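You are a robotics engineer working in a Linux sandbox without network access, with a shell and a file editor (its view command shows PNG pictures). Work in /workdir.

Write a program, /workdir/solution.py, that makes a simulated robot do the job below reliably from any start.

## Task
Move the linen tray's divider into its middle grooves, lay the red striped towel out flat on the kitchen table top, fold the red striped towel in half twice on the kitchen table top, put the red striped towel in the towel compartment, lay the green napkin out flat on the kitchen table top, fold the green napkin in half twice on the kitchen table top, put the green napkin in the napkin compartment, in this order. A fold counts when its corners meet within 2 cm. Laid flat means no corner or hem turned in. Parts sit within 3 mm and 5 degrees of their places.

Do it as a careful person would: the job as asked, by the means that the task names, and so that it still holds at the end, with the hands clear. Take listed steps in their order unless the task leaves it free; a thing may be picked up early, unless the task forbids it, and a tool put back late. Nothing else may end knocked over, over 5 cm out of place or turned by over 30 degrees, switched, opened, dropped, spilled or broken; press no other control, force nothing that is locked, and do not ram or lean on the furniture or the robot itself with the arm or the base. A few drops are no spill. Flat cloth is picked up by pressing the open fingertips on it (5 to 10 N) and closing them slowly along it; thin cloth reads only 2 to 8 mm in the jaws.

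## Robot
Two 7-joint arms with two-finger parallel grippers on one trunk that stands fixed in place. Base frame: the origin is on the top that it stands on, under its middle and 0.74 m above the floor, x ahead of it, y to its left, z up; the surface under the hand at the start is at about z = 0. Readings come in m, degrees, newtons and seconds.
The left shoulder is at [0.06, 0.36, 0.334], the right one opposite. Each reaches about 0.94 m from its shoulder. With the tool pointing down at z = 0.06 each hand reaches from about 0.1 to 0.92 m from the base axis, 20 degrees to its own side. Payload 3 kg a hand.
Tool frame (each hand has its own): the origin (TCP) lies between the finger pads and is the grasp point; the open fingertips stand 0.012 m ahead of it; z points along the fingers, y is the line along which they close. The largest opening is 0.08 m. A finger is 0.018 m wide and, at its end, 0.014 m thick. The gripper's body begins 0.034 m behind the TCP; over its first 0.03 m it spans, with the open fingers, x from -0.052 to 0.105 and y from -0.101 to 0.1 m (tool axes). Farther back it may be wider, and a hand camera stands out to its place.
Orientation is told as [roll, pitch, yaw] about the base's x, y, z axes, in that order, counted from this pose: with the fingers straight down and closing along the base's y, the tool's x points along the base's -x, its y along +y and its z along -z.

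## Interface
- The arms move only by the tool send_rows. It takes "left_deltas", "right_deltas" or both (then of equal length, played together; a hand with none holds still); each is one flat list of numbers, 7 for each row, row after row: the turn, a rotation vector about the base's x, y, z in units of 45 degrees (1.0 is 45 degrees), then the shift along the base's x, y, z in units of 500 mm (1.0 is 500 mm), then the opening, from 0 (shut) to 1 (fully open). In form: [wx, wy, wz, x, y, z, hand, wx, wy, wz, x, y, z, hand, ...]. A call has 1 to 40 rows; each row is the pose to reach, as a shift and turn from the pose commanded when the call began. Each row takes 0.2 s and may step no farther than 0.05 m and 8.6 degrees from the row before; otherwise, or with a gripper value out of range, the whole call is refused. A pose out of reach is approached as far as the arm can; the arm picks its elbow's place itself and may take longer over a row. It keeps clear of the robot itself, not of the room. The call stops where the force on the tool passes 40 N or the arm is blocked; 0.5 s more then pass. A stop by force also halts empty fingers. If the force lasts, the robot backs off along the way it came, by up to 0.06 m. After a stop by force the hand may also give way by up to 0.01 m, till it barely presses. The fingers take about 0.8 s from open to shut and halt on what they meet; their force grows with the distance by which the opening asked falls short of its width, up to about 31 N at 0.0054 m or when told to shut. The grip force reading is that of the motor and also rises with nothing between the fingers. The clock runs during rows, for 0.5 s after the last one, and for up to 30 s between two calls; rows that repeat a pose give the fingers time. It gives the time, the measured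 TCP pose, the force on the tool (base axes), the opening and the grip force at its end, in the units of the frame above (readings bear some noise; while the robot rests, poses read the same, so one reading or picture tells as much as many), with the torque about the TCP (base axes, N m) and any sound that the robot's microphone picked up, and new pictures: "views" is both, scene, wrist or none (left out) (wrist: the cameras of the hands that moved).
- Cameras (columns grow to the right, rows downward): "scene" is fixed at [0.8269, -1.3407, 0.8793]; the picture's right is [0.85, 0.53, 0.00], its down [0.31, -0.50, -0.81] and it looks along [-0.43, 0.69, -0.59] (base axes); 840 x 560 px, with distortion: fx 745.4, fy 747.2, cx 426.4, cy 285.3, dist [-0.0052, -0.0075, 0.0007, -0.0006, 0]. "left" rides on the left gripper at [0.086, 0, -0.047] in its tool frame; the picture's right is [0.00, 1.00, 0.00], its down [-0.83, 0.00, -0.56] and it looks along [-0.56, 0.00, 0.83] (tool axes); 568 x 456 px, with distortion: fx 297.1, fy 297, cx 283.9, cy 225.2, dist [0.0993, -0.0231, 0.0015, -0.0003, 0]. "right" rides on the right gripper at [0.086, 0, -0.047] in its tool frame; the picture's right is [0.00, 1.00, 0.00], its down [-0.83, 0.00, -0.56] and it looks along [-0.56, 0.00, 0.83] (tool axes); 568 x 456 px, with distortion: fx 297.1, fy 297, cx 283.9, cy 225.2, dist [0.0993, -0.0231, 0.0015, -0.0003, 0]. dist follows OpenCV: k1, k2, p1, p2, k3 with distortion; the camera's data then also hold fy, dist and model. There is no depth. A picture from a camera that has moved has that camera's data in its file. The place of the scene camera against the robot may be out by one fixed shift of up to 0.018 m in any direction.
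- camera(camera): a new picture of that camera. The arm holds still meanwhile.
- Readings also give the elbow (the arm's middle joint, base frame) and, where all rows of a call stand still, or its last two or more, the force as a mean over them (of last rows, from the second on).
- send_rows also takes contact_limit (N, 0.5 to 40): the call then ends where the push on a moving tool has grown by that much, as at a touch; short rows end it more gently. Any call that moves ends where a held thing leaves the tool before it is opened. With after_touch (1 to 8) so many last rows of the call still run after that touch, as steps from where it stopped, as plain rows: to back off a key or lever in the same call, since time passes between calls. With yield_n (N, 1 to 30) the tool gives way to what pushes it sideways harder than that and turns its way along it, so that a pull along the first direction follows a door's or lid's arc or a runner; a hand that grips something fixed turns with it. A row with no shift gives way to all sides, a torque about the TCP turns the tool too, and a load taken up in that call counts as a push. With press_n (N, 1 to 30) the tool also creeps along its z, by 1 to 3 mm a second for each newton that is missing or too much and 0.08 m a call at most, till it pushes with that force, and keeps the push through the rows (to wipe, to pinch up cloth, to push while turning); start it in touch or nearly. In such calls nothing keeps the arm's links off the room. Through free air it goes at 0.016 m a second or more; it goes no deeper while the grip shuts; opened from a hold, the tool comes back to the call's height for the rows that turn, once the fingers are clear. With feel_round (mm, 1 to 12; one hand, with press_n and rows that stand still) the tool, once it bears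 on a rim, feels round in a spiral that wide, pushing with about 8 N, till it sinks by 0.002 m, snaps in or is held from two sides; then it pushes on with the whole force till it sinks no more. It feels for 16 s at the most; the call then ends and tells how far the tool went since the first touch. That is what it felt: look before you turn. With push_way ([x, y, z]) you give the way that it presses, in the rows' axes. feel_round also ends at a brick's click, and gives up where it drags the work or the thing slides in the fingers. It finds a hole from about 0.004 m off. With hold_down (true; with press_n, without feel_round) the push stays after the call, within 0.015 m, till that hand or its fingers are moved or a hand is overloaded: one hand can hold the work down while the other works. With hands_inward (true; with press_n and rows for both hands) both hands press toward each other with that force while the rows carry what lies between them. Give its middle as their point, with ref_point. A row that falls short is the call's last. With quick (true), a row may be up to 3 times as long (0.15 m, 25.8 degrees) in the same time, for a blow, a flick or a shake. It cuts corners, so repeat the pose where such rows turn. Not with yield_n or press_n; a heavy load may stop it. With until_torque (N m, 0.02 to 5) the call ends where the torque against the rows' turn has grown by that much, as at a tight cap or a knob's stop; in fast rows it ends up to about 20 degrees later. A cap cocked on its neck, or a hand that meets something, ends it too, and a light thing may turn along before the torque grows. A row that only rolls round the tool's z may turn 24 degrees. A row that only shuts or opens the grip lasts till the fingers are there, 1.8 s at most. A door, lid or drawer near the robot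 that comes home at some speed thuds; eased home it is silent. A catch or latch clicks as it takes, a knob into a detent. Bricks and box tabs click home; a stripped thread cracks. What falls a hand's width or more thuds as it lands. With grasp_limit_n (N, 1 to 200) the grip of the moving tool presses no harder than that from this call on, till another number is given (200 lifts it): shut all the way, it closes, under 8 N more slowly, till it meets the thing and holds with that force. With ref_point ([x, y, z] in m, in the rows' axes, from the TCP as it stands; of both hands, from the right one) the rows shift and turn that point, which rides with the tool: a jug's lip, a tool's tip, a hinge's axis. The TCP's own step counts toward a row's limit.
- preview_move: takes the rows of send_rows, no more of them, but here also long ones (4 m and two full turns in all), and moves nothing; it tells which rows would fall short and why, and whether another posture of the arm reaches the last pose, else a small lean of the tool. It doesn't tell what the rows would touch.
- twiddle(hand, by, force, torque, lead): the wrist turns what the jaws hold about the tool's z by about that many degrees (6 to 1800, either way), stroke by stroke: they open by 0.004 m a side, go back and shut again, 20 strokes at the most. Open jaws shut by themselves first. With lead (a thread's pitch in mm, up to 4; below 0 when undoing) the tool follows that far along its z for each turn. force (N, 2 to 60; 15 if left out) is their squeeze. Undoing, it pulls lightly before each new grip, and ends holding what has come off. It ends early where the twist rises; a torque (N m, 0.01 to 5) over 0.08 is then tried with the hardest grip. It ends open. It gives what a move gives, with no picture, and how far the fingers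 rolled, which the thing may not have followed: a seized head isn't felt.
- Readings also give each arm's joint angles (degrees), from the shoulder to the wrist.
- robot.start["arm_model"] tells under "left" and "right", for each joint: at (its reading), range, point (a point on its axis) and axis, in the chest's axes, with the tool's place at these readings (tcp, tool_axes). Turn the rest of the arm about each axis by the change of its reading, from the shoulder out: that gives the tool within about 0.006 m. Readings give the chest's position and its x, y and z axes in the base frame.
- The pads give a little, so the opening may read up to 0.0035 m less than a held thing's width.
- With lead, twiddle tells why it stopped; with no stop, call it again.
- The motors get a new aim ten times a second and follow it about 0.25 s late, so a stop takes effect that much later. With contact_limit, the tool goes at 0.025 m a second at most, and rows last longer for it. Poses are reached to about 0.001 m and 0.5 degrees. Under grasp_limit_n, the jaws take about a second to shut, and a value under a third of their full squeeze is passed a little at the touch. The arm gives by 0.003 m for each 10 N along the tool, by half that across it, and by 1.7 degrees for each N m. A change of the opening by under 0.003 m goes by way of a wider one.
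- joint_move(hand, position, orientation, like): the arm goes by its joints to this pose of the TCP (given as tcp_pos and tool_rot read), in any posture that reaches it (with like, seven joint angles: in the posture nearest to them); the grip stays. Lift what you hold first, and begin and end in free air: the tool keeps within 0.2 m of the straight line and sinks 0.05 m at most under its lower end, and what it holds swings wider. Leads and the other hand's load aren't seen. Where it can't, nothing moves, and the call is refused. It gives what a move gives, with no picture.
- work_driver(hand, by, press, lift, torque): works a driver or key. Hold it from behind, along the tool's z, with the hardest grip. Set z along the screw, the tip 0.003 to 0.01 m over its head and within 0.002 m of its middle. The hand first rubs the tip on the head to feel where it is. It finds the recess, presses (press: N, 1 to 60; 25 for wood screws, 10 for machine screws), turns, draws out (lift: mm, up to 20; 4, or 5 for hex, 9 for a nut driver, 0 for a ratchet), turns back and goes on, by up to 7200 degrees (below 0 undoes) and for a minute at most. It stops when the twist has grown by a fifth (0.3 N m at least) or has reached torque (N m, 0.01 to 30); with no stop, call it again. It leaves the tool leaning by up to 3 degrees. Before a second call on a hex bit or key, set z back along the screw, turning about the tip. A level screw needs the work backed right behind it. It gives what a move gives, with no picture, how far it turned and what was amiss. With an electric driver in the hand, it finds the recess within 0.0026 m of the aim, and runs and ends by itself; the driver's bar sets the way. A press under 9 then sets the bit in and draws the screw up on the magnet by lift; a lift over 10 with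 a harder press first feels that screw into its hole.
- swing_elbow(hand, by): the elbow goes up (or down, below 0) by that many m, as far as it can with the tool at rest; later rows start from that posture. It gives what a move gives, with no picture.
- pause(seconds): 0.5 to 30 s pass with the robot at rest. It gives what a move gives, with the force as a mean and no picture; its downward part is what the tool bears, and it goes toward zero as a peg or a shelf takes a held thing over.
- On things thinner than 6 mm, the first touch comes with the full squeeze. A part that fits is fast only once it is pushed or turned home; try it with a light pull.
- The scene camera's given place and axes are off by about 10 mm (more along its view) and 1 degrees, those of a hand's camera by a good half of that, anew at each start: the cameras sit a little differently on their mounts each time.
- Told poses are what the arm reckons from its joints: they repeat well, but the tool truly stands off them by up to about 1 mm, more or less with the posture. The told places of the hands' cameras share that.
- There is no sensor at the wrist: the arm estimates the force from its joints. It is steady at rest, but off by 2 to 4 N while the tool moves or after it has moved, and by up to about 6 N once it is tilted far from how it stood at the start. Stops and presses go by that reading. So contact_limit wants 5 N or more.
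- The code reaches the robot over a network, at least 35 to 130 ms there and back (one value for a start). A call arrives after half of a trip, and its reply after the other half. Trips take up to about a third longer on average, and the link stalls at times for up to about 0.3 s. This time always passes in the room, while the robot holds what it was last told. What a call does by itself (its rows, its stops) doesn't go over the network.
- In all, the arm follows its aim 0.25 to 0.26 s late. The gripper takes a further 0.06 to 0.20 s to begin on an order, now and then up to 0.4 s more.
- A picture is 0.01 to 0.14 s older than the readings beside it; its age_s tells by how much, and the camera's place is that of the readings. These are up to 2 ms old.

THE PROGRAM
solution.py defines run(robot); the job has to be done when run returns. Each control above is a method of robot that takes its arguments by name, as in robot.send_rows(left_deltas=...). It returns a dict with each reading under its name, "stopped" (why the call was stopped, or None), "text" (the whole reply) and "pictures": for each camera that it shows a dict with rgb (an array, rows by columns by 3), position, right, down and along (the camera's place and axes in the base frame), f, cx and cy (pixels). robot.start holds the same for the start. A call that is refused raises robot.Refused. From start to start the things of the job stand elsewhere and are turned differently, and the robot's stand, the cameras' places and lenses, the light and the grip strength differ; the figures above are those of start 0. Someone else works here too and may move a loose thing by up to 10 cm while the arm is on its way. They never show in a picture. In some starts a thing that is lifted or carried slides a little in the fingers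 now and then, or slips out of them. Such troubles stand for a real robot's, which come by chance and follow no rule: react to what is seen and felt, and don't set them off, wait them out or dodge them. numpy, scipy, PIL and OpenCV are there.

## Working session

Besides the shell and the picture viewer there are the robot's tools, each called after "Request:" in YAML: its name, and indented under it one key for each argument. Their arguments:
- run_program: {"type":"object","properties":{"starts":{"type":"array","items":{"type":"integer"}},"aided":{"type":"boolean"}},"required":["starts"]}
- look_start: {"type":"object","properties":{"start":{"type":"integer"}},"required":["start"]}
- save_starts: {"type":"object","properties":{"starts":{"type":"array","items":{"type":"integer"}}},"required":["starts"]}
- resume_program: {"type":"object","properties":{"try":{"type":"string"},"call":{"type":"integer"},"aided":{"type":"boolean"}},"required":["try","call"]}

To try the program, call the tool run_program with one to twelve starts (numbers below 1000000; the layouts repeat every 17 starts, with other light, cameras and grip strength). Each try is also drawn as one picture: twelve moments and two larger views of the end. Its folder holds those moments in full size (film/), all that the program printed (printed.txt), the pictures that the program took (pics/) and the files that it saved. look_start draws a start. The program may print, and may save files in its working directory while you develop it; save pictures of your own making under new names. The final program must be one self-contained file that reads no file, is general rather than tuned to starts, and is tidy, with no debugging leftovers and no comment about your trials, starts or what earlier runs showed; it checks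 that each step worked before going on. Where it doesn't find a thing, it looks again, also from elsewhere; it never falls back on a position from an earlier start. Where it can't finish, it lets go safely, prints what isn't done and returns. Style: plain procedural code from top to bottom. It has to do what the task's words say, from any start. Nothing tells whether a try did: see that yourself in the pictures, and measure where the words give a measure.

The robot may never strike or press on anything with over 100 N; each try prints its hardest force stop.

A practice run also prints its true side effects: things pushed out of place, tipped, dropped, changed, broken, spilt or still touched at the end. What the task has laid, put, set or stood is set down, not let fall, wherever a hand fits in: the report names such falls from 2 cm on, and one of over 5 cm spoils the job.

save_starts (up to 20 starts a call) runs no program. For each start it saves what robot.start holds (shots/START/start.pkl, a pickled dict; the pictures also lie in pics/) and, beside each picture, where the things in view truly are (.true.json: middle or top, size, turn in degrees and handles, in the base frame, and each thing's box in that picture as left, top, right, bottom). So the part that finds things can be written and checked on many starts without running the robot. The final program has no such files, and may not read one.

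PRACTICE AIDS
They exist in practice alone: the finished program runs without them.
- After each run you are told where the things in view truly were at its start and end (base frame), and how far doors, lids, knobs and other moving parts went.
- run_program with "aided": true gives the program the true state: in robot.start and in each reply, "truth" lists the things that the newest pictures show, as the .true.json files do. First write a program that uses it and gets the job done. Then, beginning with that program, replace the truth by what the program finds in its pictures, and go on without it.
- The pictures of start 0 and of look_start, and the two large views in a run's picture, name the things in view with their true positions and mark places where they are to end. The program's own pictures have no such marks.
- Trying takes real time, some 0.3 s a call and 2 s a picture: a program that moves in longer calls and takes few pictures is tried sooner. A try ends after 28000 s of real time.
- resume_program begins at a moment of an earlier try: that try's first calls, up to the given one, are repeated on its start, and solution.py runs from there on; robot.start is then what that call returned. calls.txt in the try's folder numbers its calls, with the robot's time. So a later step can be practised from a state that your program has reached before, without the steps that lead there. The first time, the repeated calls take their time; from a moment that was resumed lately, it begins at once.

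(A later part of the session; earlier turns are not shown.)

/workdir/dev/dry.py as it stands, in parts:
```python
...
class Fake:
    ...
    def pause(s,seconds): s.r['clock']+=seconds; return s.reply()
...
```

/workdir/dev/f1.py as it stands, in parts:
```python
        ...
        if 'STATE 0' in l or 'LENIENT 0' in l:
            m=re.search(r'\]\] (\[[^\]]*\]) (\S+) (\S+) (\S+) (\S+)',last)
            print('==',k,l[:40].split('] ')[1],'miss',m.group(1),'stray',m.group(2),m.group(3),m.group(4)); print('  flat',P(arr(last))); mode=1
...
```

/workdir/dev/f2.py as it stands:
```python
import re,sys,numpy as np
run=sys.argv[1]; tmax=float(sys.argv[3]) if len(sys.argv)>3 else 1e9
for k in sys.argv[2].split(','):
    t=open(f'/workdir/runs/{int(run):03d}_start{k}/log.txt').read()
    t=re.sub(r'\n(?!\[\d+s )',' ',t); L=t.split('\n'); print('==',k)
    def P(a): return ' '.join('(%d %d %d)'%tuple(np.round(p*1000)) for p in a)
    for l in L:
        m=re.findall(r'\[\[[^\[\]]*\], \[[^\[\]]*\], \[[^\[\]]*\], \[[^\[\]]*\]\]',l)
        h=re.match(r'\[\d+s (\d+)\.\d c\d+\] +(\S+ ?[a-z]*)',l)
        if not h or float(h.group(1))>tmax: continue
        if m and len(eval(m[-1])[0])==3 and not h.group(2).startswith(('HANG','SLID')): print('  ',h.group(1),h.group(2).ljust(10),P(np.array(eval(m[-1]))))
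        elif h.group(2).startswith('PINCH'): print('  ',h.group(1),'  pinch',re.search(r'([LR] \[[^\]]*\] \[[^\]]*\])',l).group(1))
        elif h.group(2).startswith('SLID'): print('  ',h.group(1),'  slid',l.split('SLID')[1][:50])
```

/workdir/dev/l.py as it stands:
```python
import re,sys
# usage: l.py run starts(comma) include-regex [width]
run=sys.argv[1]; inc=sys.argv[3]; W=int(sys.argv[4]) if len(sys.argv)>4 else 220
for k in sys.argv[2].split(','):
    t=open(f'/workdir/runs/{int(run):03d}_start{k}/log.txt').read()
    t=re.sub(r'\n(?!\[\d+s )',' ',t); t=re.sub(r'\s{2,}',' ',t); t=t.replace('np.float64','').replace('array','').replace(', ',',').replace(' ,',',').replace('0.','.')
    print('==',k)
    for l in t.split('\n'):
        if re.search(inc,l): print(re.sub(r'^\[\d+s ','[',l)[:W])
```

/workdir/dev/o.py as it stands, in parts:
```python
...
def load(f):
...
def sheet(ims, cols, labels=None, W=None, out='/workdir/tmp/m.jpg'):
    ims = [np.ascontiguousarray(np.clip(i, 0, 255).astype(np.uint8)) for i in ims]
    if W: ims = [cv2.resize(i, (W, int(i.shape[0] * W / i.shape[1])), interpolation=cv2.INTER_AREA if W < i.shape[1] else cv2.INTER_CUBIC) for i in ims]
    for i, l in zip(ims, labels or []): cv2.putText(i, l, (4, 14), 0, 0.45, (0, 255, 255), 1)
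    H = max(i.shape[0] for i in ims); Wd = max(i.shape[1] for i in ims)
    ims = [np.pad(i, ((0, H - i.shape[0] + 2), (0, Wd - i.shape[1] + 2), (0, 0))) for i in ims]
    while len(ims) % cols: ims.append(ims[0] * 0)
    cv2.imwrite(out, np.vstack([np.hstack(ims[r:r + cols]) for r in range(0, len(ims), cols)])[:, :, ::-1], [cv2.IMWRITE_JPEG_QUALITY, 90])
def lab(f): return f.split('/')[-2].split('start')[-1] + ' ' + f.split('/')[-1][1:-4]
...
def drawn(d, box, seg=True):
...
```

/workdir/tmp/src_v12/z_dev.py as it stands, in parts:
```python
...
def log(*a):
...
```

```bash
cd /workdir/dev; python3 f2.py 023 3,9,11,7 400 | cut -c1-150
```

```text
== 3
   23 RECT       (480 -727 1) (501 -607 1) (464 -699 24) (555 -888 3)
   35   pinch R [0.5, -0.639, 0.015] [0, 0, -45]
   77   pinch L [0.495, 0.33, 0.014] [0, 0, -11]
   103   pinch R [0.539, 0.312, 0.017] [0, -21, 60]
   127 NEXT       (444 212 1) (205 153 1) (458 201 2) (411 461 27)
   146   pinch R [0.433, 0.221, 0.014] [0, 0, 96]
   157 hung       (574 364 -171) (678 199 -222) (662 175 66) (658 446 80)
   174 RECT       (540 385 1) (593 208 13) (289 177 18) (332 434 28)
   189   pinch R [0.304, 0.2, 0.015] [0, -9, 5]
   189   pinch L [0.572, 0.227, 0.014] [0, -8, -174]
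   199 OUT        (270 464 52) (291 439 341) (288 144 327) (299 155 52)
   211 RECT       (359 465 6) (633 449 -55) (618 148 -55) (367 150 1)
   221   slid  [[-0.0768, 0.0094, 0.0], [-0.0831, 0.0095, 0.0]] 
   226 RECT       (276 473 5) (586 462 24) (598 156 1) (287 159 10)
   242   pinch R [0.307, 0.176, 0.015] [0, -9, 0]
   242   pinch L [0.577, 0.179, 0.015] [0, -8, -179]
   253 OUT        (278 149 36) (270 462 43) (284 469 324) (297 156 332)
   266 RECT       (332 147 5) (338 457 24) (615 470 -29) (620 161 -40)
   274   slid  [[-0.0545, 0.007, 0.0], [-0.0471, 0.0071, 0.0]] L
   280 RECT       (278 155 5) (291 464 24) (600 472 1) (601 156 7)
   295   pinch R [0.291, 0.315, 0.015] [0, -8, 0]
   295   pinch L [0.584, 0.312, 0.015] [0, -7, 179]
   301 FOLD hung  (288 49 25) (296 83 30) (606 61 22) (606 58 26)
   305 FOLD laid  (287 172 5) (317 203 1) (609 171 3) (611 174 11)
   316 RECT       (287 172 5) (318 203 1) (609 171 3) (611 174 11)
   329   pinch L [0.451, 0.322, 0.016] [0, -14, -89]
   337 ZIP        (304 179 4) (336 209 1) (599 177 3) (599 181 11)
   339 TWO        (305 178 4) (337 208 1) (597 175 3) (598 179 11)
   344 FOLD hung  (621 144 37) (655 164 40) (663 145 30) (669 147 32)
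   348 FOLD laid  (609 169 1) (616 176 7) (617 171 9) (616 173 14)
   358 RECT       (608 168 1) (615 175 7) (616 170 9) (614 172 14)
   395   pinch R [0.483, 0.18, 0.017] [0, -14, 92]
   395   pinch L [0.478, 0.303, 0.016] [0, -14, -87]
   395 PLOW       (614 169 1) (621 176 6) (622 171 9) (614 173 14)
== 9
   26 RECT       (449 -729 1) (480 -606 1) (431 -697 22) (529 -884 1)
   43   pinch R [0.526, -0.869, 0.012] [0, 0, 111]
   86   pinch L [0.51, 0.431, 0.014] [0, 0, -107]
   112   pinch R [0.465, 0.307, 0.017] [0, -15, 129]
   131   pinch R [0.503, 0.298, 0.015] [0, -12, 23]
   154 NEXT       (491 218 3) (427 461 11) (453 256 1) (242 141 14)
   166   pinch R [0.459, 0.231, 0.013] [0, 0, 110]
   178 hung       (670 163 56) (672 466 61) (669 481 -147) (651 209 -198)
   190 RECT       (317 163 4) (322 470 19) (481 532 1) (563 220 10)
   202   pinch R [0.543, 0.239, 0.014] [0, -3, 106]
   202   pinch L [0.465, 0.502, 0.014] [0, 0, -73]
   212 OUT        (281 167 49) (277 478 62) (280 470 308) (288 158 336)
   226 RECT       (353 158 1) (367 468 1) (617 472 -51) (621 162 -54)
   235   slid  [[-0.0812, 0.0019, 0.0], [-0.0916, 0.0022, 0.0]] 
   241 RECT       (275 159 1) (286 470 1) (576 485 1) (590 174 9)
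   257   pinch R [0.299, 0.182, 0.014] [0, -9, 3]
   257   pinch L [0.57, 0.198, 0.015] [0, -9, -176]
   268 OUT        (289 155 335) (292 181 45) (279 483 53) (289 456 340)
   282 RECT       (621 161 -51) (347 157 1) (347 479 1) (631 463 -45)
   291   slid  [[-0.0689, -0.0018, 0.0], [-0.0698, -0.0018, 0.0]
   296 RECT       (600 156 1) (280 155 1) (278 477 1) (588 462 21)
   310   pinch R [0.303, 0.18, 0.014] [0, -9, 0]
   310   pinch L [0.577, 0.179, 0.015] [0, -9, -179]
   321 OUT        (281 479 322) (294 161 312) (275 140 51) (263 449 50)
   338 RECT       (618 479 -29) (613 165 -60) (351 134 1) (342 441 20)
   347   slid  [[-0.0781, 0.0165, 0.0], [-0.0571, 0.0176, 0.0]] 
   353 RECT       (596 472 1) (594 151 2) (273 152 1) (288 459 21)
   373   pinch R [0.289, 0.308, 0.014] [0, -8, 0]
   375   pinch L [0.579, 0.308, 0.015] [0, -8, -179]
   380 FOLD hung  (605 71 21) (596 62 23) (286 62 26) (299 85 29)
   384 FOLD laid  (611 174 1) (606 172 2) (287 177 1) (290 175 1)
   395 RECT       (611 174 1) (606 172 2) (287 177 1) (290 175 1)
== 11
   26 RECT       (429 -718 1) (467 -613 1) (404 -693 11) (468 -877 1)
   35   pinch R [0.458, -0.641, 0.015] [0, 0, -57]
   71   pinch L [0.462, 0.348, 0.014] [0, 0, -37]
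   96   pinch R [0.457, 0.306, 0.014] [0, -5, 90]
   119 NEXT       (479 233 1) (199 149 6) (494 217 1) (431 499 14)
   136   pinch R [0.465, 0.233, 0.014] [0, 0, 104]
   147 hung       (653 442 -227) (643 138 -209) (662 156 61) (657 473 68)
   164 RECT       (593 453 1) (575 132 1) (311 150 2) (317 472 3)
   176   pinch R [0.553, 0.158, 0.014] [0, 0, 86]
   176   pinch L [0.569, 0.43, 0.014] [0, 0, -93]
   187 OUT        (282 475 322) (295 152 309) (284 141 47) (261 460 44)
   199 RECT       (614 481 -35) (614 161 -65) (351 134 1) (338 455 17)
   208   slid  [[-0.0777, 0.0172, 0.0], [-0.0599, 0.0179, 0.0]] 
   213 RECT       (602 473 1) (599 150 1) (272 153 1) (286 474 17)
   248   pinch R [0.293, 0.314, 0.015] [0, -7, 0]
   248   pinch L [0.585, 0.306, 0.015] [0, -8, 179]
   253 FOLD hung  (606 68 21) (603 66 23) (287 43 22) (296 86 23)
   258 FOLD laid  (609 170 1) (609 170 2) (282 172 1) (298 188 1)
   268 RECT       (609 170 1) (609 170 2) (282 172 1) (298 188 1)
   280   pinch L [0.45, 0.319, 0.016] [0, -14, -91]
   285 ZIP        (598 177 1) (598 177 2) (294 181 1) (309 197 1)
   287 TWO        (593 171 1) (593 172 2) (298 177 1) (313 193 1)
   293 FOLD hung  (659 145 27) (659 146 29) (630 144 31) (651 153 38)
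   296 FOLD laid  (615 168 10) (615 169 11) (610 167 1) (613 174 8)
   306 RECT       (614 169 11) (614 170 12) (610 167 1) (612 175 8)
   342 RECT       (614 169 11) (614 170 12) (610 167 1) (612 175 8)
   353 RECT       (614 169 11) (614 170 12) (610 167 1) (612 175 8)
   391   pinch R [0.597, 0.19, 0.016] [0, 3, -174]
== 7
   26 RECT       (439 -716 1) (438 -601 1) (449 -694 57) (508 -817 1)
   43   pinch R [0.444, -0.633, 0.015] [0, 0, -22]
   77   pinch L [0.459, 0.341, 0.014] [0, 0, -47]
   102   pinch R [0.463, 0.314, 0.016] [0, -8, 78]
   124 NEXT       (476 210 1) (199 115 24) (458 181 1) (422 473 16)
   134   pinch R [0.436, 0.211, 0.014] [0, 0, 54]
   145 hung       (647 475 -210) (657 183 -242) (672 180 60) (660 470 70)
   161 RECT       (580 474 1) (593 157 3) (328 159 2) (314 468 6)
   174   pinch R [0.567, 0.18, 0.013] [0, 0, 92]
   174   pinch L [0.556, 0.45, 0.014] [0, 0, -87]
   184 OUT        (276 472 307) (297 152 310) (274 170 50) (265 478 60)
   196 RECT       (613 480 -77) (619 179 -88) (378 159 3) (364 476 7)
   205   slid  [[-0.1008, -0.0057, 0.0], [-0.0912, -0.0055, 0.0]
   211 RECT       (595 471 3) (601 159 3) (277 154 2) (274 471 8)
   228   pinch R [0.289, 0.313, 0.015] [0, -8, 0]
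   228   pinch L [0.583, 0.314, 0.015] [0, -7, -179]
   234 FOLD hung  (603 69 23) (605 58 24) (292 42 27) (291 87 27)
   238 FOLD laid  (606 175 1) (609 172 6) (286 172 3) (284 174 1)
   249 RECT       (606 175 1) (609 172 6) (287 173 3) (284 174 1)
   261   pinch L [0.448, 0.319, 0.016] [0, -15, -89]
   274 ZIP        (595 181 1) (598 179 6) (301 178 4) (298 179 1)
   276 TWO        (592 178 1) (596 176 5) (304 175 4) (301 176 1)
   281 FOLD hung  (649 153 31) (658 150 30) (630 152 35) (649 153 28)
   285 FOLD laid  (612 174 3) (616 172 8) (607 172 1) (614 177 2)
   295 RECT       (612 174 3) (614 171 9) (607 172 1) (614 177 2)
   331   pinch R [0.479, 0.179, 0.017] [0, -14, 92]
   333   pinch L [0.474, 0.306, 0.016] [0, -13, -87]
   333 PLOW       (619 171 3) (620 169 9) (614 169 1) (620 174 2)
   340 CARRY      (377 -138 109) (385 -138 109) (357 -138 109) (377 -137 106)
   346 PUT        (321 -151 10) (327 -143 20) (318 -155 7) (321 -154 9)
   355 STOWED     (321 -152 10) (324 -145 20) (317 -155 7) (321 -154 9)
   355 RECT       (321 -152 10) (324 -145 20) (317 -155 7) (321 -154 9)
   365 RECT       (200 -785 4) (240 -661 1) (173 -590 3) (14 -750 1)
   375   pinch R [0.039, -0.729, 0.014] [0, 0, -21]
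```

```bash
cd /workdir/dev; cat > z3.py <<'E'
from o import *
ims=[];labs=[]
for k,n in ((1,0),(1,1),(2,0),(10,0),(2,1),(8,0)):
    fs=sorted(glob.glob(f'/workdir/runs/023_start{k}/s*.pkl'))
    idx=[i for i,f in enumerate(fs) if f.endswith('hung.pkl') and not fs[i-1].endswith('two.pkl')][n]
    for f in fs[idx:idx+2]:
        ims.append(cv2.resize(load(f)['pic']['rgb'],(480,385))); labs.append(lab(f))
    f=fs[idx+2]; ims.append(drawn(load(f),(0.25,0.635,0.04,0.52),False)); labs.append(lab(f))
ims=[np.clip(i.astype(float)*1.5,0,255) for i in ims]
sheet(ims,3,labs)
E
python3 z3.py; python3 l.py 023 1,2,10 'PINCH|FOLD hung' 200 | grep -B2 'FOLD hung' | cut -c1-230
```

```text
[243.2 c119] PINCH ok R [.291,.316,.015] [0,-7,0] F[0,-2,7] w.0018 g41 q[74,53,-2,85,-8,38,78]
[243.2 c119] PINCH ok L [.584,.315,.016] [0,-8,-179] F[0,-1,10] w.0018 g41 q[9,33,-4,123,6,31,-180]
[248.6 c122] FOLD hung L [.591,.066,.181] [0,-8,-179] F[0,1,0] w.0016 g41 q[26,23,1,107,3,55,-153] R [.299,.063,.182] [0,-7,0] F[0,0,1] w.0018 g41 q[67,2,-6,141,-12,33,72] [[.602,.049,.021],[.607,.051
--
[731.8 c365] PINCH ok R [.292,.324,.015] [0,-8,0] F[0,-1,8] w.0021 g30 q[71,55,1,82,-13,40,82]
[731.8 c365] PINCH ok L [.584,.322,.015] [0,-8,-179] F[-1,0,8] w.0023 g23 q[6,33,-2,123,4,31,-179]
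[737.2 c368] FOLD hung L [.59,.065,.182] [0,-8,179] F[0,1,0] w.0023 g23 q[23,23,5,107,1,55,-153] R [.3,.063,.181] [0,-8,0] F[0,1,1] w.0018 g30 q[60,2,0,141,-13,32,72] [[.29,.067,.02],[.298,.045,.032],
--
[305.5 c142] PINCH ok R [.311,.299,.015] [0,-8,0] F[-4,-1,9] w.0022 g30 q[74,52,-5,88,-5,37,75]
[305.5 c142] PINCH ok L [.589,.301,.015] [0,-7,-179] F[0,0,7] w.0025 g35 q[0,34,5,122,-4,31,-170]
[31.9 c145] FOLD hung L [.584,.067,.236] [0,-8,179] F[-2,0,0] w.0025 g35 q[11,19,18,106,-2,62,-150] R [.307,.065,.234] [0,-8,0] F[0,0,0] w.0022 g30 q[69,-3,-8,139,-11,41,69] [[.596,.086,.028],[.301,.0
--
[643.6 c300] PINCH ok R [.29,.284,.016] [0,-8,-5] F[-1,0,7] w.0025 g42 q[72,49,-1,93,-11,35,86]
[643.6 c300] PINCH ok L [.57,.258,.015] [0,-7,175] F[-1,1,6] w.0025 g41 q[-46,55,55,120,-62,51,-135]
[648.8 c303] FOLD hung L [.587,.068,.236] [0,-8,179] F[-1,1,-2] w.0025 g41 q[-31,44,72,104,-39,72,-126] R [.306,.064,.233] [0,-8,0] F[-2,0,0] w.0025 g41 q[62,-3,-1,139,-11,41,69] [[.303,.074,.019],[.6
--
[26.5 c129] PINCH ok R [.299,.296,.015] [0,-8,0] F[0,-2,8] w.0028 g17 q[55,53,18,88,-34,41,93]
[26.5 c129] PINCH ok L [.583,.293,.015] [0,-7,179] F[0,2,7] w.0024 g32 q[8,33,-1,123,3,31,-175]
[265.9 c132] FOLD hung L [.587,.066,.237] [0,-8,179] F[1,0,0] w.0024 g32 q[22,19,6,106,2,62,-153] R [.304,.065,.236] [0,-7,0] F[0,0,0] w.0028 g16 q[35,-4,25,139,-8,41,67] [[.6,.08,.022],[.291,.086,.02
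--
[485.7 c237] PINCH ok R [.285,.286,.015] [0,-8,0] F[-1,0,7] w.0024 g32 q[62,50,10,93,-25,36,89]
[485.7 c237] PINCH ok L [.57,.284,.015] [0,-8,-180] F[0,1,8] w.0024 g29 q[-5,32,12,125,-12,30,-163]
[491.1 c240] FOLD hung L [.587,.066,.236] [0,-8,-179] F[0,0,0] w.0024 g28 q[4,21,26,106,-5,62,-147] R [.303,.065,.236] [0,-8,0] F[0,0,1] w.0024 g32 q[47,-3,14,139,-9,40,69] [[.293,.086,.023],[.597,.06
[519.3 c255] PINCH ok L [.449,.377,.016] [0,-14,-90] F[-4,0,12] w.0042 g27 q[-1,21,1,148,56,17,-145]
[534.2 c265] FOLD hung L [.644,.352,.185] [0,-8,-90] F[0,-5,-1] w.004 g26 q[10,17,-11,118,16,45,-102] R [.645,.164,.187] [0,-8,89] F[-1,4,0] w.005 g30 q[29,51,18,64,-9,59,-45] [[.643,.145,.035],[.659,
```

View /workdir/tmp/m.jpg

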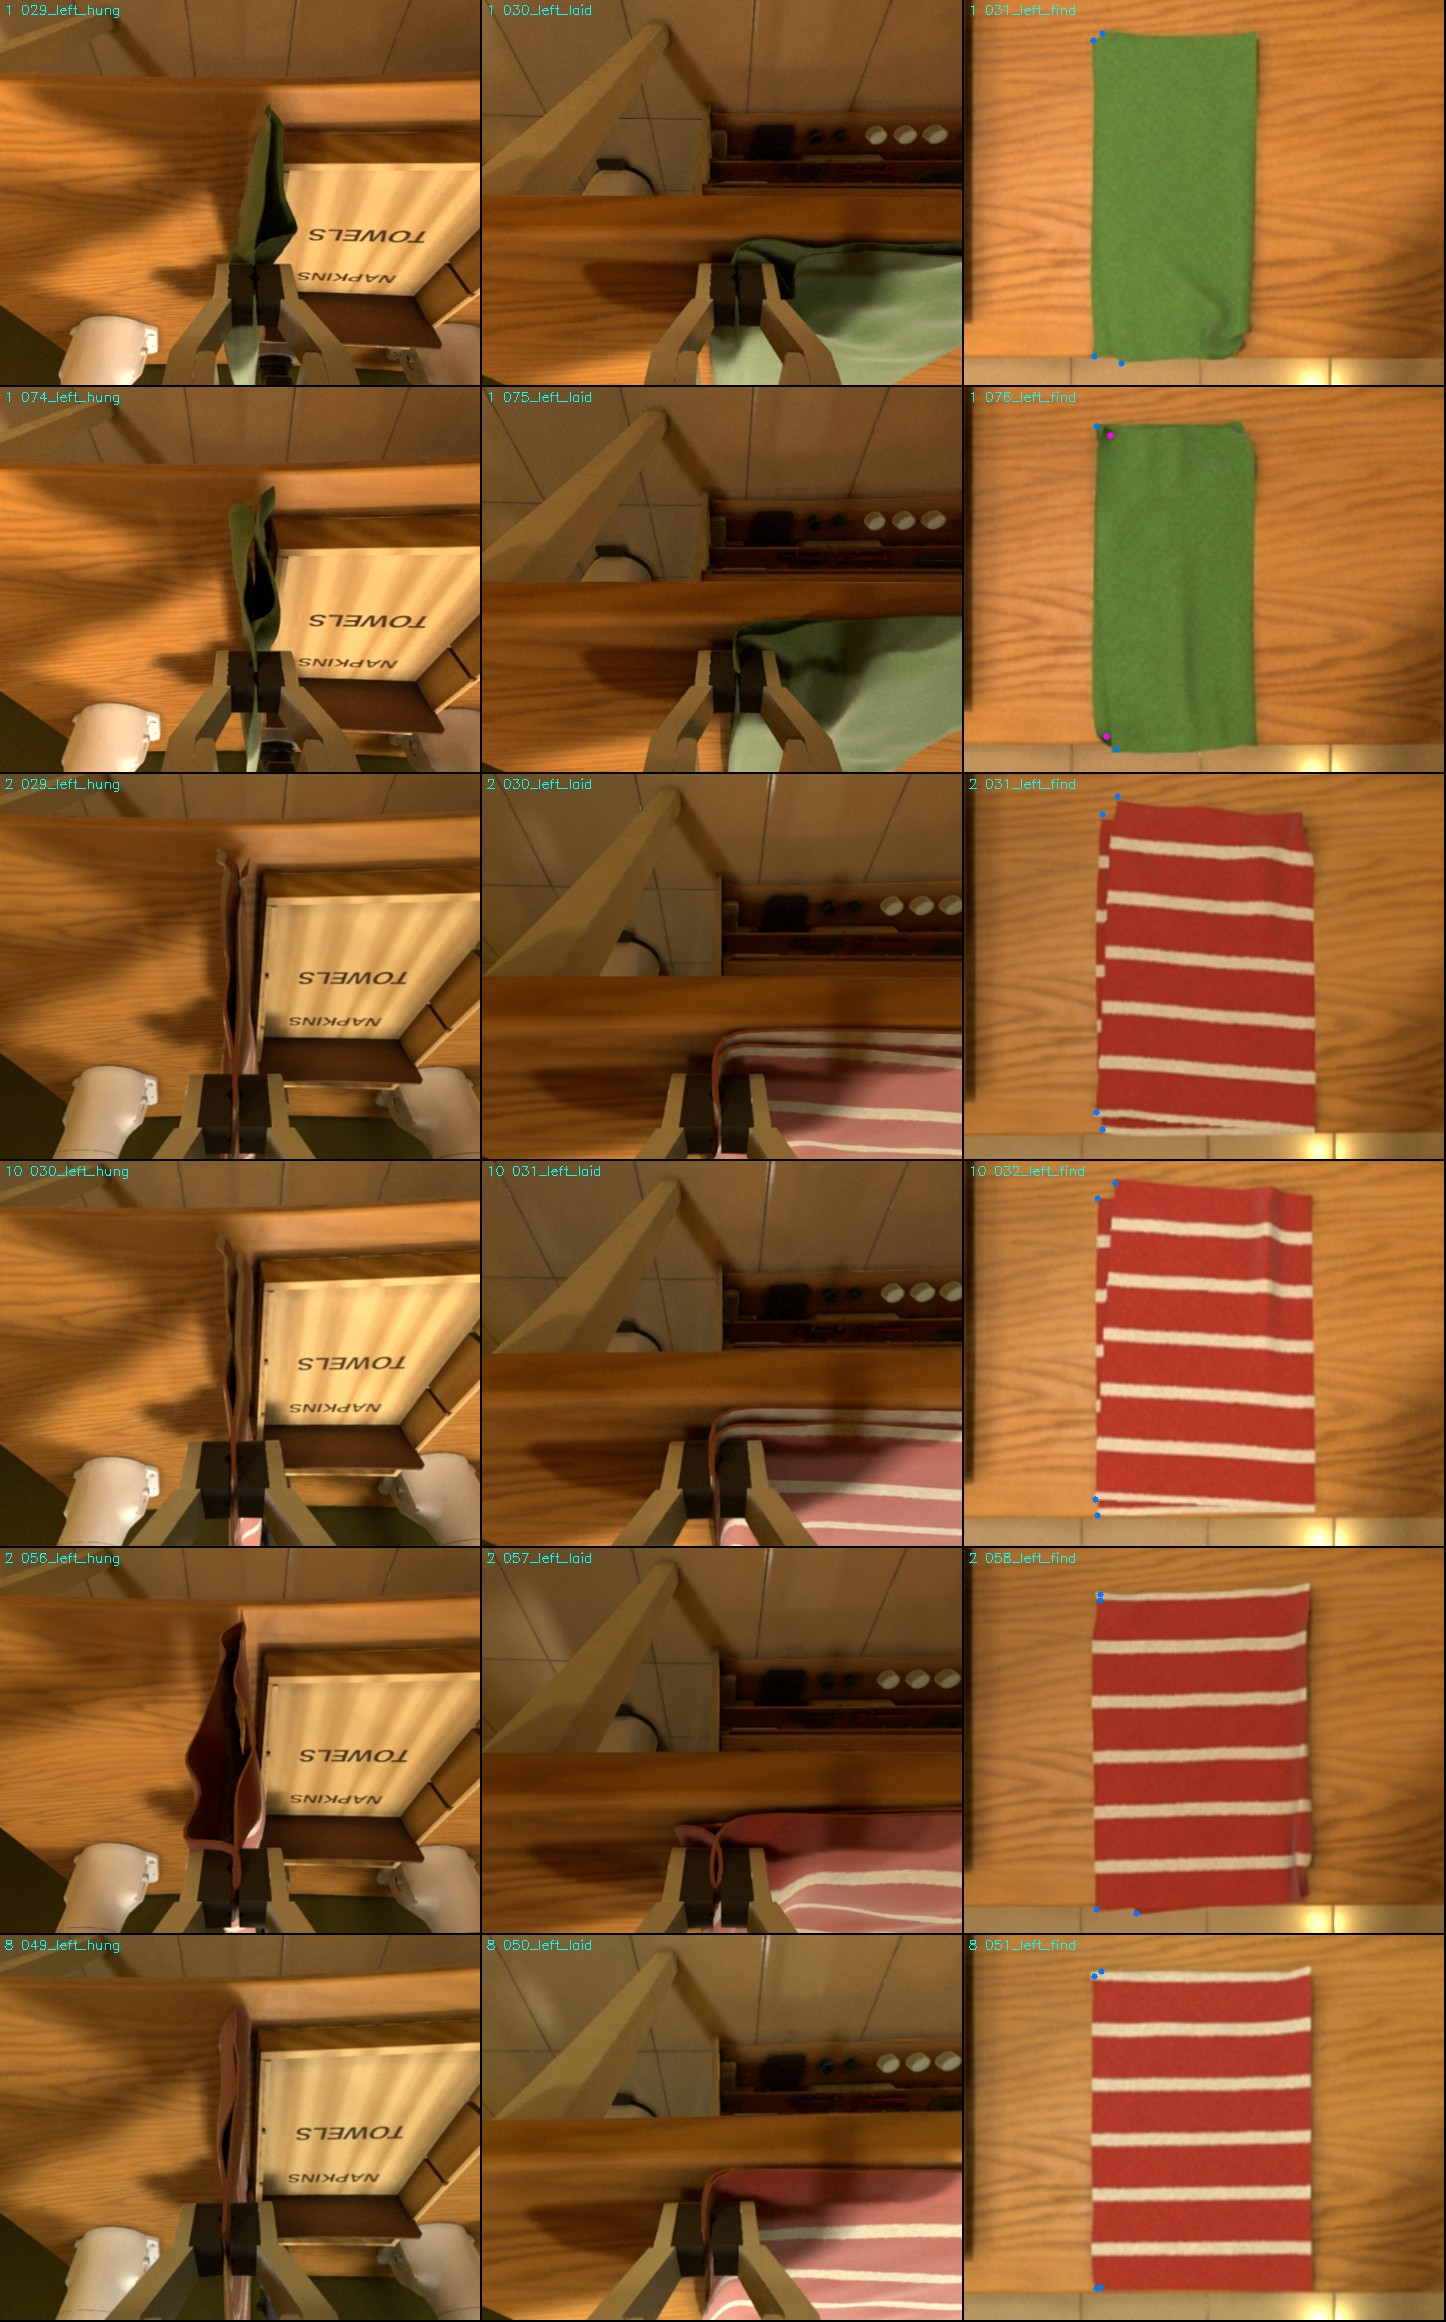

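```bash
cd /workdir/dev; cat > z3.py <<'E'
from o import *
ims=[];labs=[]
for k,n in ((1,0),(1,1),(2,1),(8,0)):
    fs=sorted(glob.glob(f'/workdir/runs/023_start{k}/s*.pkl'))
    idx=[i for i,f in enumerate(fs) if f.endswith('hung.pkl') and not fs[i-1].endswith('two.pkl')][n]
    for f in fs[idx:idx+2]:
        im=load(f)['pic']['rgb'][240:440,195:395].astype(float)
        im=255*np.clip(im/np.percentile(im,97),0,1)**0.55
        ims.append(cv2.resize(im,(440,440),interpolation=cv2.INTER_CUBIC)); labs.append(lab(f))
sheet(ims,4,labs)
E
python3 z3.py; for r in 014 015 016; do grep -l "FOLD" ../runs/${r}_start*/log.txt | wc -l; done; grep -h -A1 "FOLD hung" ../runs/016_start*/log.txt | head -5 | cut -c1-400; ls exp
```

```text
8
3
6
[1246s 337.6 c163] FOLD hung L [0.576, 0.066, 0.237] [0, -8, 179] F[1, -2, 0] w0.0025 g31 q[23, 17, 5, 108, 2, 61, -152] R [0.293, 0.065, 0.235] [0, -7, 0] F[-1, 0, 2] w0.0025 g31 q[56, -4, 6, 140, -10, 40, 70] [[0.277, 0.081, 0.025], [0.576, 0.063, 0.024], [0.591, 0.075, 0.024], [0.307, 0.042, 0.04]]
[1277s 343.0 c165] FOLD laid L [0.577, 0.371, 0.02] [0, -7, 179] F[0, -3, 4] w0.0025 g31 q[2, 31, -2, 126, 2, 30, -183] R [0.294, 0.37, 0.02] [0, -8, 0] F[0, -1, 2] w0.0025 g31 q[69, 64, 6, 64, -18, 50, 83] [[0.275, 0.179, 0.001], [0.59, 0.175, 0.001], [0.597, 0.171, 0.001], [0.306, 0.191, 0.025]]
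--
[1592s 398.9 c197] FOLD hung L [0.644, 0.331, 0.185] [0, -8, -90] F[1, 0, 0] w0.0046 g31 q[32, 20, -33, 117, 26, 47, -107] R [0.644, 0.159, 0.181] [0, -7, 89] F[0, 0, 1] w0.0143 g27 q[30, 51, 16, 65, -7, 59, -46] [[0.652, 0.127, 0.051], [0.672, 0.161, 0.016], [0.664, 0.141, 0.03], [0.618, 0.146, 0.069]]
[1633s 403.0 c199] FOLD laid L [0.43, 0.346, 0.024] [0, -7, -90] F[1, -2, 1] w0.0048 g31 q[23, 19, -13, 152, 61, 14, -139] R [0.43, 0.177, 0.024] [0, -8, 90] F[1, -1, 1] w0.0143 g27 q[40, 44, 14, 106, -12, 24, -29] [[0.546, 0.142, 0.009], [0.589, 0.173, 0.01], [0.571, 0.15, 0.001], [0.529, 0.157, 0.001]]
e1.py
e2.py
e3.py
e4.py
```

View /workdir/tmp/m.jpg

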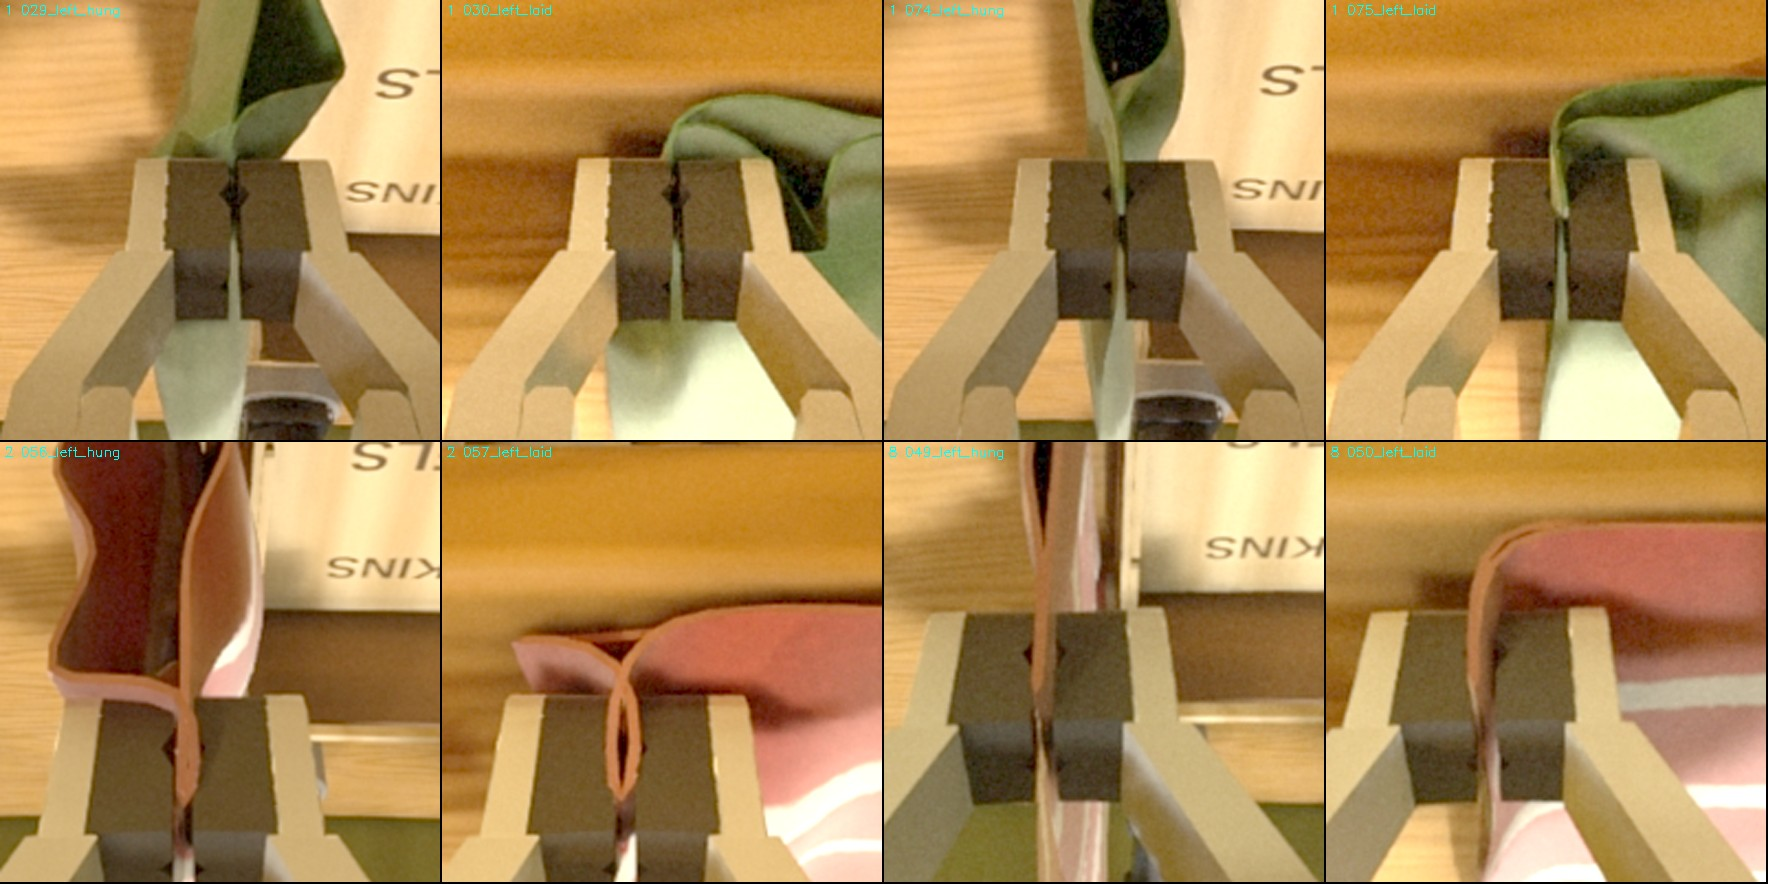

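```bash
cd /workdir/dev; cat > r.py <<'E'
import re,sys,numpy as np
# r.py RUN lanes : every RECT with folded size, with the true corner gaps
run=sys.argv[1]
for k in sys.argv[2].split(','):
    t=open(f'/workdir/runs/{int(run):03d}_start{k}/log.txt').read()
    t=re.sub(r'\n(?!\[\d+s )',' ',t); L=t.split('\n'); prev=''
    def arr(s): return np.array(eval(re.findall(r'\[\[[^\[\]]*\], \[[^\[\]]*\], \[[^\[\]]*\], \[[^\[\]]*\]\]',s)[-1]))
    for i,l in enumerate(L):
        w=l.split('] ',1)[-1].split(' ')[0]
        if w=='RECT' and prev in('FOLD','STOWED'):
            m=re.search(r'\]\] (\[[^\]]*\]) (\S+) (\S+) (\S+) (\S+)',l); a=arr(l); d=np.linalg.norm(a[:,None]-a[None],axis=2)
            two=float(m.group(4))<0.24; g=d.max() if two else (d+np.eye(4)).min(1).max()
            q=np.array(eval(re.findall(r'\[\[.*?\]\]',l)[0]))
            print(k,l.split(' ')[1],'STOW ' if prev=='STOWED' else 'fold2' if two else 'fold1','gap %2d'%(g*1000),'miss',np.round(np.array(eval(m.group(1)))*1000).astype(int),'stray %d len %d dep %d'%tuple(1000*float(m.group(j)) for j in (2,3,4)),'x %d..%d y %d..%d'%tuple(1000*v for v in (q[:,0].min(),q[:,0].max(),q[:,1].min(),q[:,1].max())), ' '.join('(%d %d %d)'%tuple(np.round(p*1000)) for p in a), next((x.split('] ',1)[1][:10] for x in L[i+1:i+2]),''))
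        if w in('FOLD','STOWED','RECT'): prev=w
E
python3 r.py 023 0,1,2,3,5,6,7,8,9,10,11; grep -h -E "groove|tray |SEAT|divider" ../runs/023_start{6,11}/log.txt | cut -c1-150 | head -30; cat ../runs/023_start10/printed.txt | head -20
```

```text
0 271.3 fold1 gap 12 miss [1 1 0 0] stray 2 len 219 dep 315 x 286..603 y 168..388 (604 174 1) (290 178 1) (288 170 4) (604 172 13) STATE 1 1 
1 263.4 fold1 gap 29 miss [ 4  8 13  3] stray 9 len 159 dep 323 x 284..611 y 166..333 (606 170 6) (613 197 -2) (290 169 3) (283 178 1) STATE None
1 752.0 fold1 gap 22 miss [ 1 18  4 12] stray 10 len 158 dep 326 x 287..616 y 167..329 (289 172 5) (298 186 20) (612 192 17) (599 182 20) STATE None
2 326.2 fold1 gap 23 miss [20  7  3 10] stray 15 len 216 dep 318 x 276..604 y 172..390 (605 178 1) (290 178 1) (272 193 1) (588 172 10) STATE None
2 665.4 fold1 gap 40 miss [5 5 9 3] stray 8 len 214 dep 315 x 289..615 y 167..388 (302 176 1) (615 212 4) (611 172 3) (296 176 10) STATE 1 1 
3 316.8 fold1 gap 44 miss [3 3 1 0] stray 2 len 160 dep 324 x 285..611 y 168..330 (287 172 5) (318 203 1) (609 171 3) (611 174 11) STATE 1 1 
3 358.2 fold2 gap 14 miss [1 2 2 1] stray 2 len 162 dep 163 x 446..617 y 155..329 (608 168 1) (615 175 7) (616 170 9) (614 172 14) STATE 2 2 
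5 234.2 fold1 gap  8 miss [4 5 0 1] stray 4 len 160 dep 323 x 280..605 y 165..329 (604 177 1) (604 168 1) (282 175 4) (280 174 3) STATE 1 1 
6 295.6 fold1 gap 31 miss [1 3 1 2] stray 2 len 216 dep 316 x 284..604 y 168..390 (603 172 1) (305 196 1) (283 174 3) (600 170 4) STATE 1 1 
6 336.9 fold2 gap 24 miss [1 1 0 1] stray 3 len 220 dep 154 x 447..605 y 156..382 (613 170 18) (597 181 12) (603 160 1) (611 168 22) STATE 2 2 
6 403.1 STOW  gap 25 miss [4 1 2 1] stray 4 len 220 dep 42 x 484..528 y -211..10 (532 -204 26) (519 -196 19) (525 -213 7) (531 -202 29) elbow [38.
7 249.5 fold1 gap  6 miss [4 5 2 0] stray 4 len 161 dep 326 x 281..609 y 166..329 (606 175 1) (609 172 6) (287 173 3) (284 174 1) STATE 1 1 
7 295.1 fold2 gap 10 miss [1 3 3 2] stray 2 len 163 dep 165 x 442..614 y 155..330 (612 174 3) (614 171 9) (607 172 1) (614 177 2) STATE 2 2 
7 355.2 STOW  gap 17 miss [2 5 1 3] stray 2 len 162 dep 164 x 159..330 y -155..16 (321 -152 10) (324 -145 20) (317 -155 7) (321 -154 9) elbow [20.
8 537.3 fold1 gap 13 miss [2 4 1 0] stray 5 len 218 dep 318 x 285..605 y 167..386 (286 177 1) (602 176 1) (603 172 3) (291 170 12) STATE 1 1 
8 582.1 fold2 gap 14 miss [0 5 2 2] stray 5 len 219 dep 160 x 444..607 y 156..376 (601 163 4) (606 164 5) (604 163 6) (594 157 1) STATE 2 2 
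8 645.3 STOW  gap 11 miss [4 0 2 3] stray 1 len 221 dep 43 x 385..429 y -217..8 (529 -208 11) (531 -207 13) (530 -207 15) (523 -212 7) elbow [23.
9 395.2 fold1 gap  5 miss [8 8 2 0] stray 6 len 160 dep 323 x 283..609 y 169..332 (611 174 1) (606 172 2) (287 177 1) (290 175 1) STATE 1 1 
9 441.6 fold2 gap 10 miss [1 0 3 1] stray 1 len 162 dep 160 x 447..610 y 155..326 (612 162 4) (612 166 7) (603 166 1) (606 168 1) STATE 2 2 
9 496.0 STOW  gap 15 miss [0 5 4 2] stray 3 len 161 dep 165 x 148..328 y -159..19 (315 -158 15) (300 -161 16) (307 -156 8) (309 -153 8) elbow [52.
10 282.5 fold1 gap 25 miss [18  3  1  5] stray 15 len 216 dep 326 x 268..603 y 171..390 (604 173 1) (287 173 1) (272 191 10) (588 171 2) STATE None
10 507.9 fold1 gap 14 miss [0 1 2 3] stray 4 len 218 dep 318 x 285..605 y 167..389 (287 175 1) (603 175 1) (605 169 2) (291 169 14) STATE 1 1 
10 548.5 fold2 gap 14 miss [0 4 2 1] stray 4 len 220 dep 161 x 447..613 y 155..381 (608 166 2) (614 170 5) (610 162 5) (603 161 1) STATE 2 2 
10 614.0 STOW  gap 31 miss [ 2 11  2  2] stray 53 len 210 dep 102 x 427..539 y -219..-7 (533 -212 7) (536 -206 19) (511 -224 12) (525 -215 7) elbow [2.2
11 268.1 fold1 gap 22 miss [4 5 0 1] stray 4 len 160 dep 325 x 282..610 y 166..330 (609 170 1) (609 170 2) (282 172 1) (298 188 1) STATE 1 1 
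11 306.3 fold2 gap 12 miss [1 0 2 2] stray 1 len 163 dep 162 x 445..613 y 155..328 (614 169 11) (614 170 12) (610 167 1) (612 175 8) STATE 2 2 
[43s 19.1 c13] tray 0.6346 -0.5 [0.3547, -0.0963]
[1595s 341.1 c173] tray 0.6891 -0.25 [0.3544, -0.0961]
[1595s 341.1 c173] divider [-0.114, -0.093] 9.805
[1595s 341.1 c173] groove -0.0007 0.7659
[1595s 341.1 c173] groove -0.0004 0.2176
[1595s 341.1 c173] divider [-0.113, -0.093] 10.3336
[1600s 344.2 c175] divider edge -0.1109 7.7817
[1621s 354.8 c181] SEAT 0 0 0 yes
[1629s 359.2 c185] tray 0.6779 -0.5 [0.3539, -0.0961]
[1629s 359.2 c185] divider [-0.002, 0.002] 9.822
[1631s 359.2 c186] tray 0.6709 -0.25 [0.3549, -0.0963]
[1814s 403.1 c207] tray 0.6904 -0.5 [0.3545, -0.0959]
[42s 19.2 c13] tray 0.6906 0.0 [0.3532, -0.0976]
[1440s 310.2 c158] tray 0.6837 0.0 [0.3535, -0.0978]
[1440s 310.2 c158] divider [-0.113, -0.097] 10.5176
[1440s 310.2 c158] groove 0.0002 0.6027
[1440s 310.2 c158] groove -0.001 0.2473
[1440s 310.2 c158] divider [-0.112, -0.096] 10.7317
[1445s 313.2 c160] divider edge -0.1097 8.1751
[1462s 321.8 c165] SEAT 0 0 0 no
[1491s 335.1 c173] tray 0.7209 0.25 [0.3536, -0.0966]
[1491s 335.1 c173] divider [-0.212, 0.199] 4.0465
[1493s 335.1 c174] tray 0.7115 0.25 [0.3532, -0.0971]
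[1493s 335.1 c174] divider [-0.212, 0.2] 4.065
[1496s 335.1 c175] tray 0.7135 0.25 [0.3532, -0.0971]
[1496s 335.1 c175] divider [-0.212, 0.2] 3.9184
[1498s 335.1 c176] tray 0.7144 0.25 [0.3532, -0.0971]
[1498s 335.1 c176] divider [-0.212, 0.2] 4.0063
[1501s 335.1 c177] tray 0.7136 0.25 [0.3532, -0.0971]
[1501s 335.1 c177] divider [-0.212, 0.2] 3.9988
```

```bash
cd /workdir; cat > solution.py <<'E'
import time
def run(robot):
    print('begin', time.strftime('%H:%M:%S'))
    robot.pause(seconds=6)
    print('end', time.strftime('%H:%M:%S'))
E
```

```text
(no output)
```

Request:
run_program:
  starts: [0]
  aided: true

```text
start 0: the program ran to its end; ended at 7 s after 1 calls; force stops 0; side effects: none; picture: runs/024_start0/film.png
truly, at the start (base frame, m): tray divider middle [0.243, -0.097, 0.045], turned 90.0 degrees; red striped towel middle [0.242, -0.696, 0.016], its own corners [[0.243, -0.768, 0.003], [0.321, -0.677, 0.001], [0.282, -0.594, 0.01], [0.106, -0.653, 0.002]], 27% lying open; towel compartment top [0.457, -0.097, 0.006], turned 90.0 degrees; green napkin middle [0.517, -0.743, 0.021], its own corners [[0.494, -0.744, 0.001], [0.532, -0.615, 0.001], [0.465, -0.693, 0.001], [0.52, -0.891, 0.002]], 24% lying open; napkin compartment top [0.249, -0.097, 0.006], turned 90.0 degrees; linen tray middle [0.353, -0.097, 0.028], turned 90.0 degrees
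truly, at the end (base frame, m): tray divider middle [0.243, -0.097, 0.045], turned 90.0 degrees; red striped towel middle [0.242, -0.696, 0.016], its own corners [[0.243, -0.768, 0.003], [0.321, -0.677, 0.001], [0.282, -0.594, 0.01], [0.106, -0.653, 0.002]], 27% lying open; towel compartment top [0.457, -0.097, 0.006], turned 90.0 degrees; green napkin middle [0.517, -0.743, 0.021], its own corners [[0.494, -0.744, 0.001], [0.532, -0.615, 0.001], [0.465, -0.693, 0.001], [0.52, -0.891, 0.002]], 24% lying open; napkin compartment top [0.249, -0.097, 0.006], turned 90.0 degrees; linen tray middle [0.353, -0.097, 0.028], turned 90.0 degrees
begin 23:47:55
end 23:48:01
```

Request:
run_program:
  starts: [1]
  aided: true

```text
start 1: the program ran to its end; ended at 7 s after 1 calls; force stops 0; side effects: none; picture: runs/025_start1/film.png
truly, at the start (base frame, m): tray divider middle [0.243, -0.097, 0.045], turned 90.0 degrees; red striped towel middle [0.225, -0.643, 0.02], its own corners [[0.232, -0.697, 0.001], [0.302, -0.623, 0.001], [0.263, -0.549, 0.004], [0.102, -0.661, 0.001]], 26% lying open; towel compartment top [0.457, -0.097, 0.006], turned 90.0 degrees; green napkin middle [0.451, -0.733, 0.02], its own corners [[0.429, -0.718, 0.001], [0.467, -0.613, 0.001], [0.404, -0.693, 0.011], [0.468, -0.877, 0.001]], 18% lying open; napkin compartment top [0.249, -0.097, 0.006], turned 90.0 degrees; linen tray middle [0.353, -0.097, 0.028], turned 90.0 degrees
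truly, at the end (base frame, m): tray divider middle [0.243, -0.097, 0.045], turned 90.0 degrees; red striped towel middle [0.225, -0.643, 0.02], its own corners [[0.232, -0.697, 0.001], [0.302, -0.623, 0.001], [0.263, -0.549, 0.004], [0.102, -0.661, 0.001]], 26% lying open; towel compartment top [0.457, -0.097, 0.006], turned 90.0 degrees; green napkin middle [0.451, -0.733, 0.02], its own corners [[0.429, -0.718, 0.001], [0.467, -0.613, 0.001], [0.404, -0.693, 0.011], [0.468, -0.877, 0.001]], 18% lying open; napkin compartment top [0.249, -0.097, 0.006], turned 90.0 degrees; linen tray middle [0.353, -0.097, 0.028], turned 90.0 degrees
begin 23:48:44
end 23:48:51
```

```bash
cd /workdir; cat runs/02[45]_*/printed.txt; ls -la --time-style=full-iso runs/02[45]_*/printed.txt
```

```text
begin 23:47:55
end 23:48:01
begin 23:48:44
end 23:48:51
-rw-r--r-- 1 agent agent 28 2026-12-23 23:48:01.765580990 +0000 runs/024_start0/printed.txt
-rw-r--r-- 1 agent agent 28 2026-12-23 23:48:51.492486192 +0000 runs/025_start1/printed.txt
```

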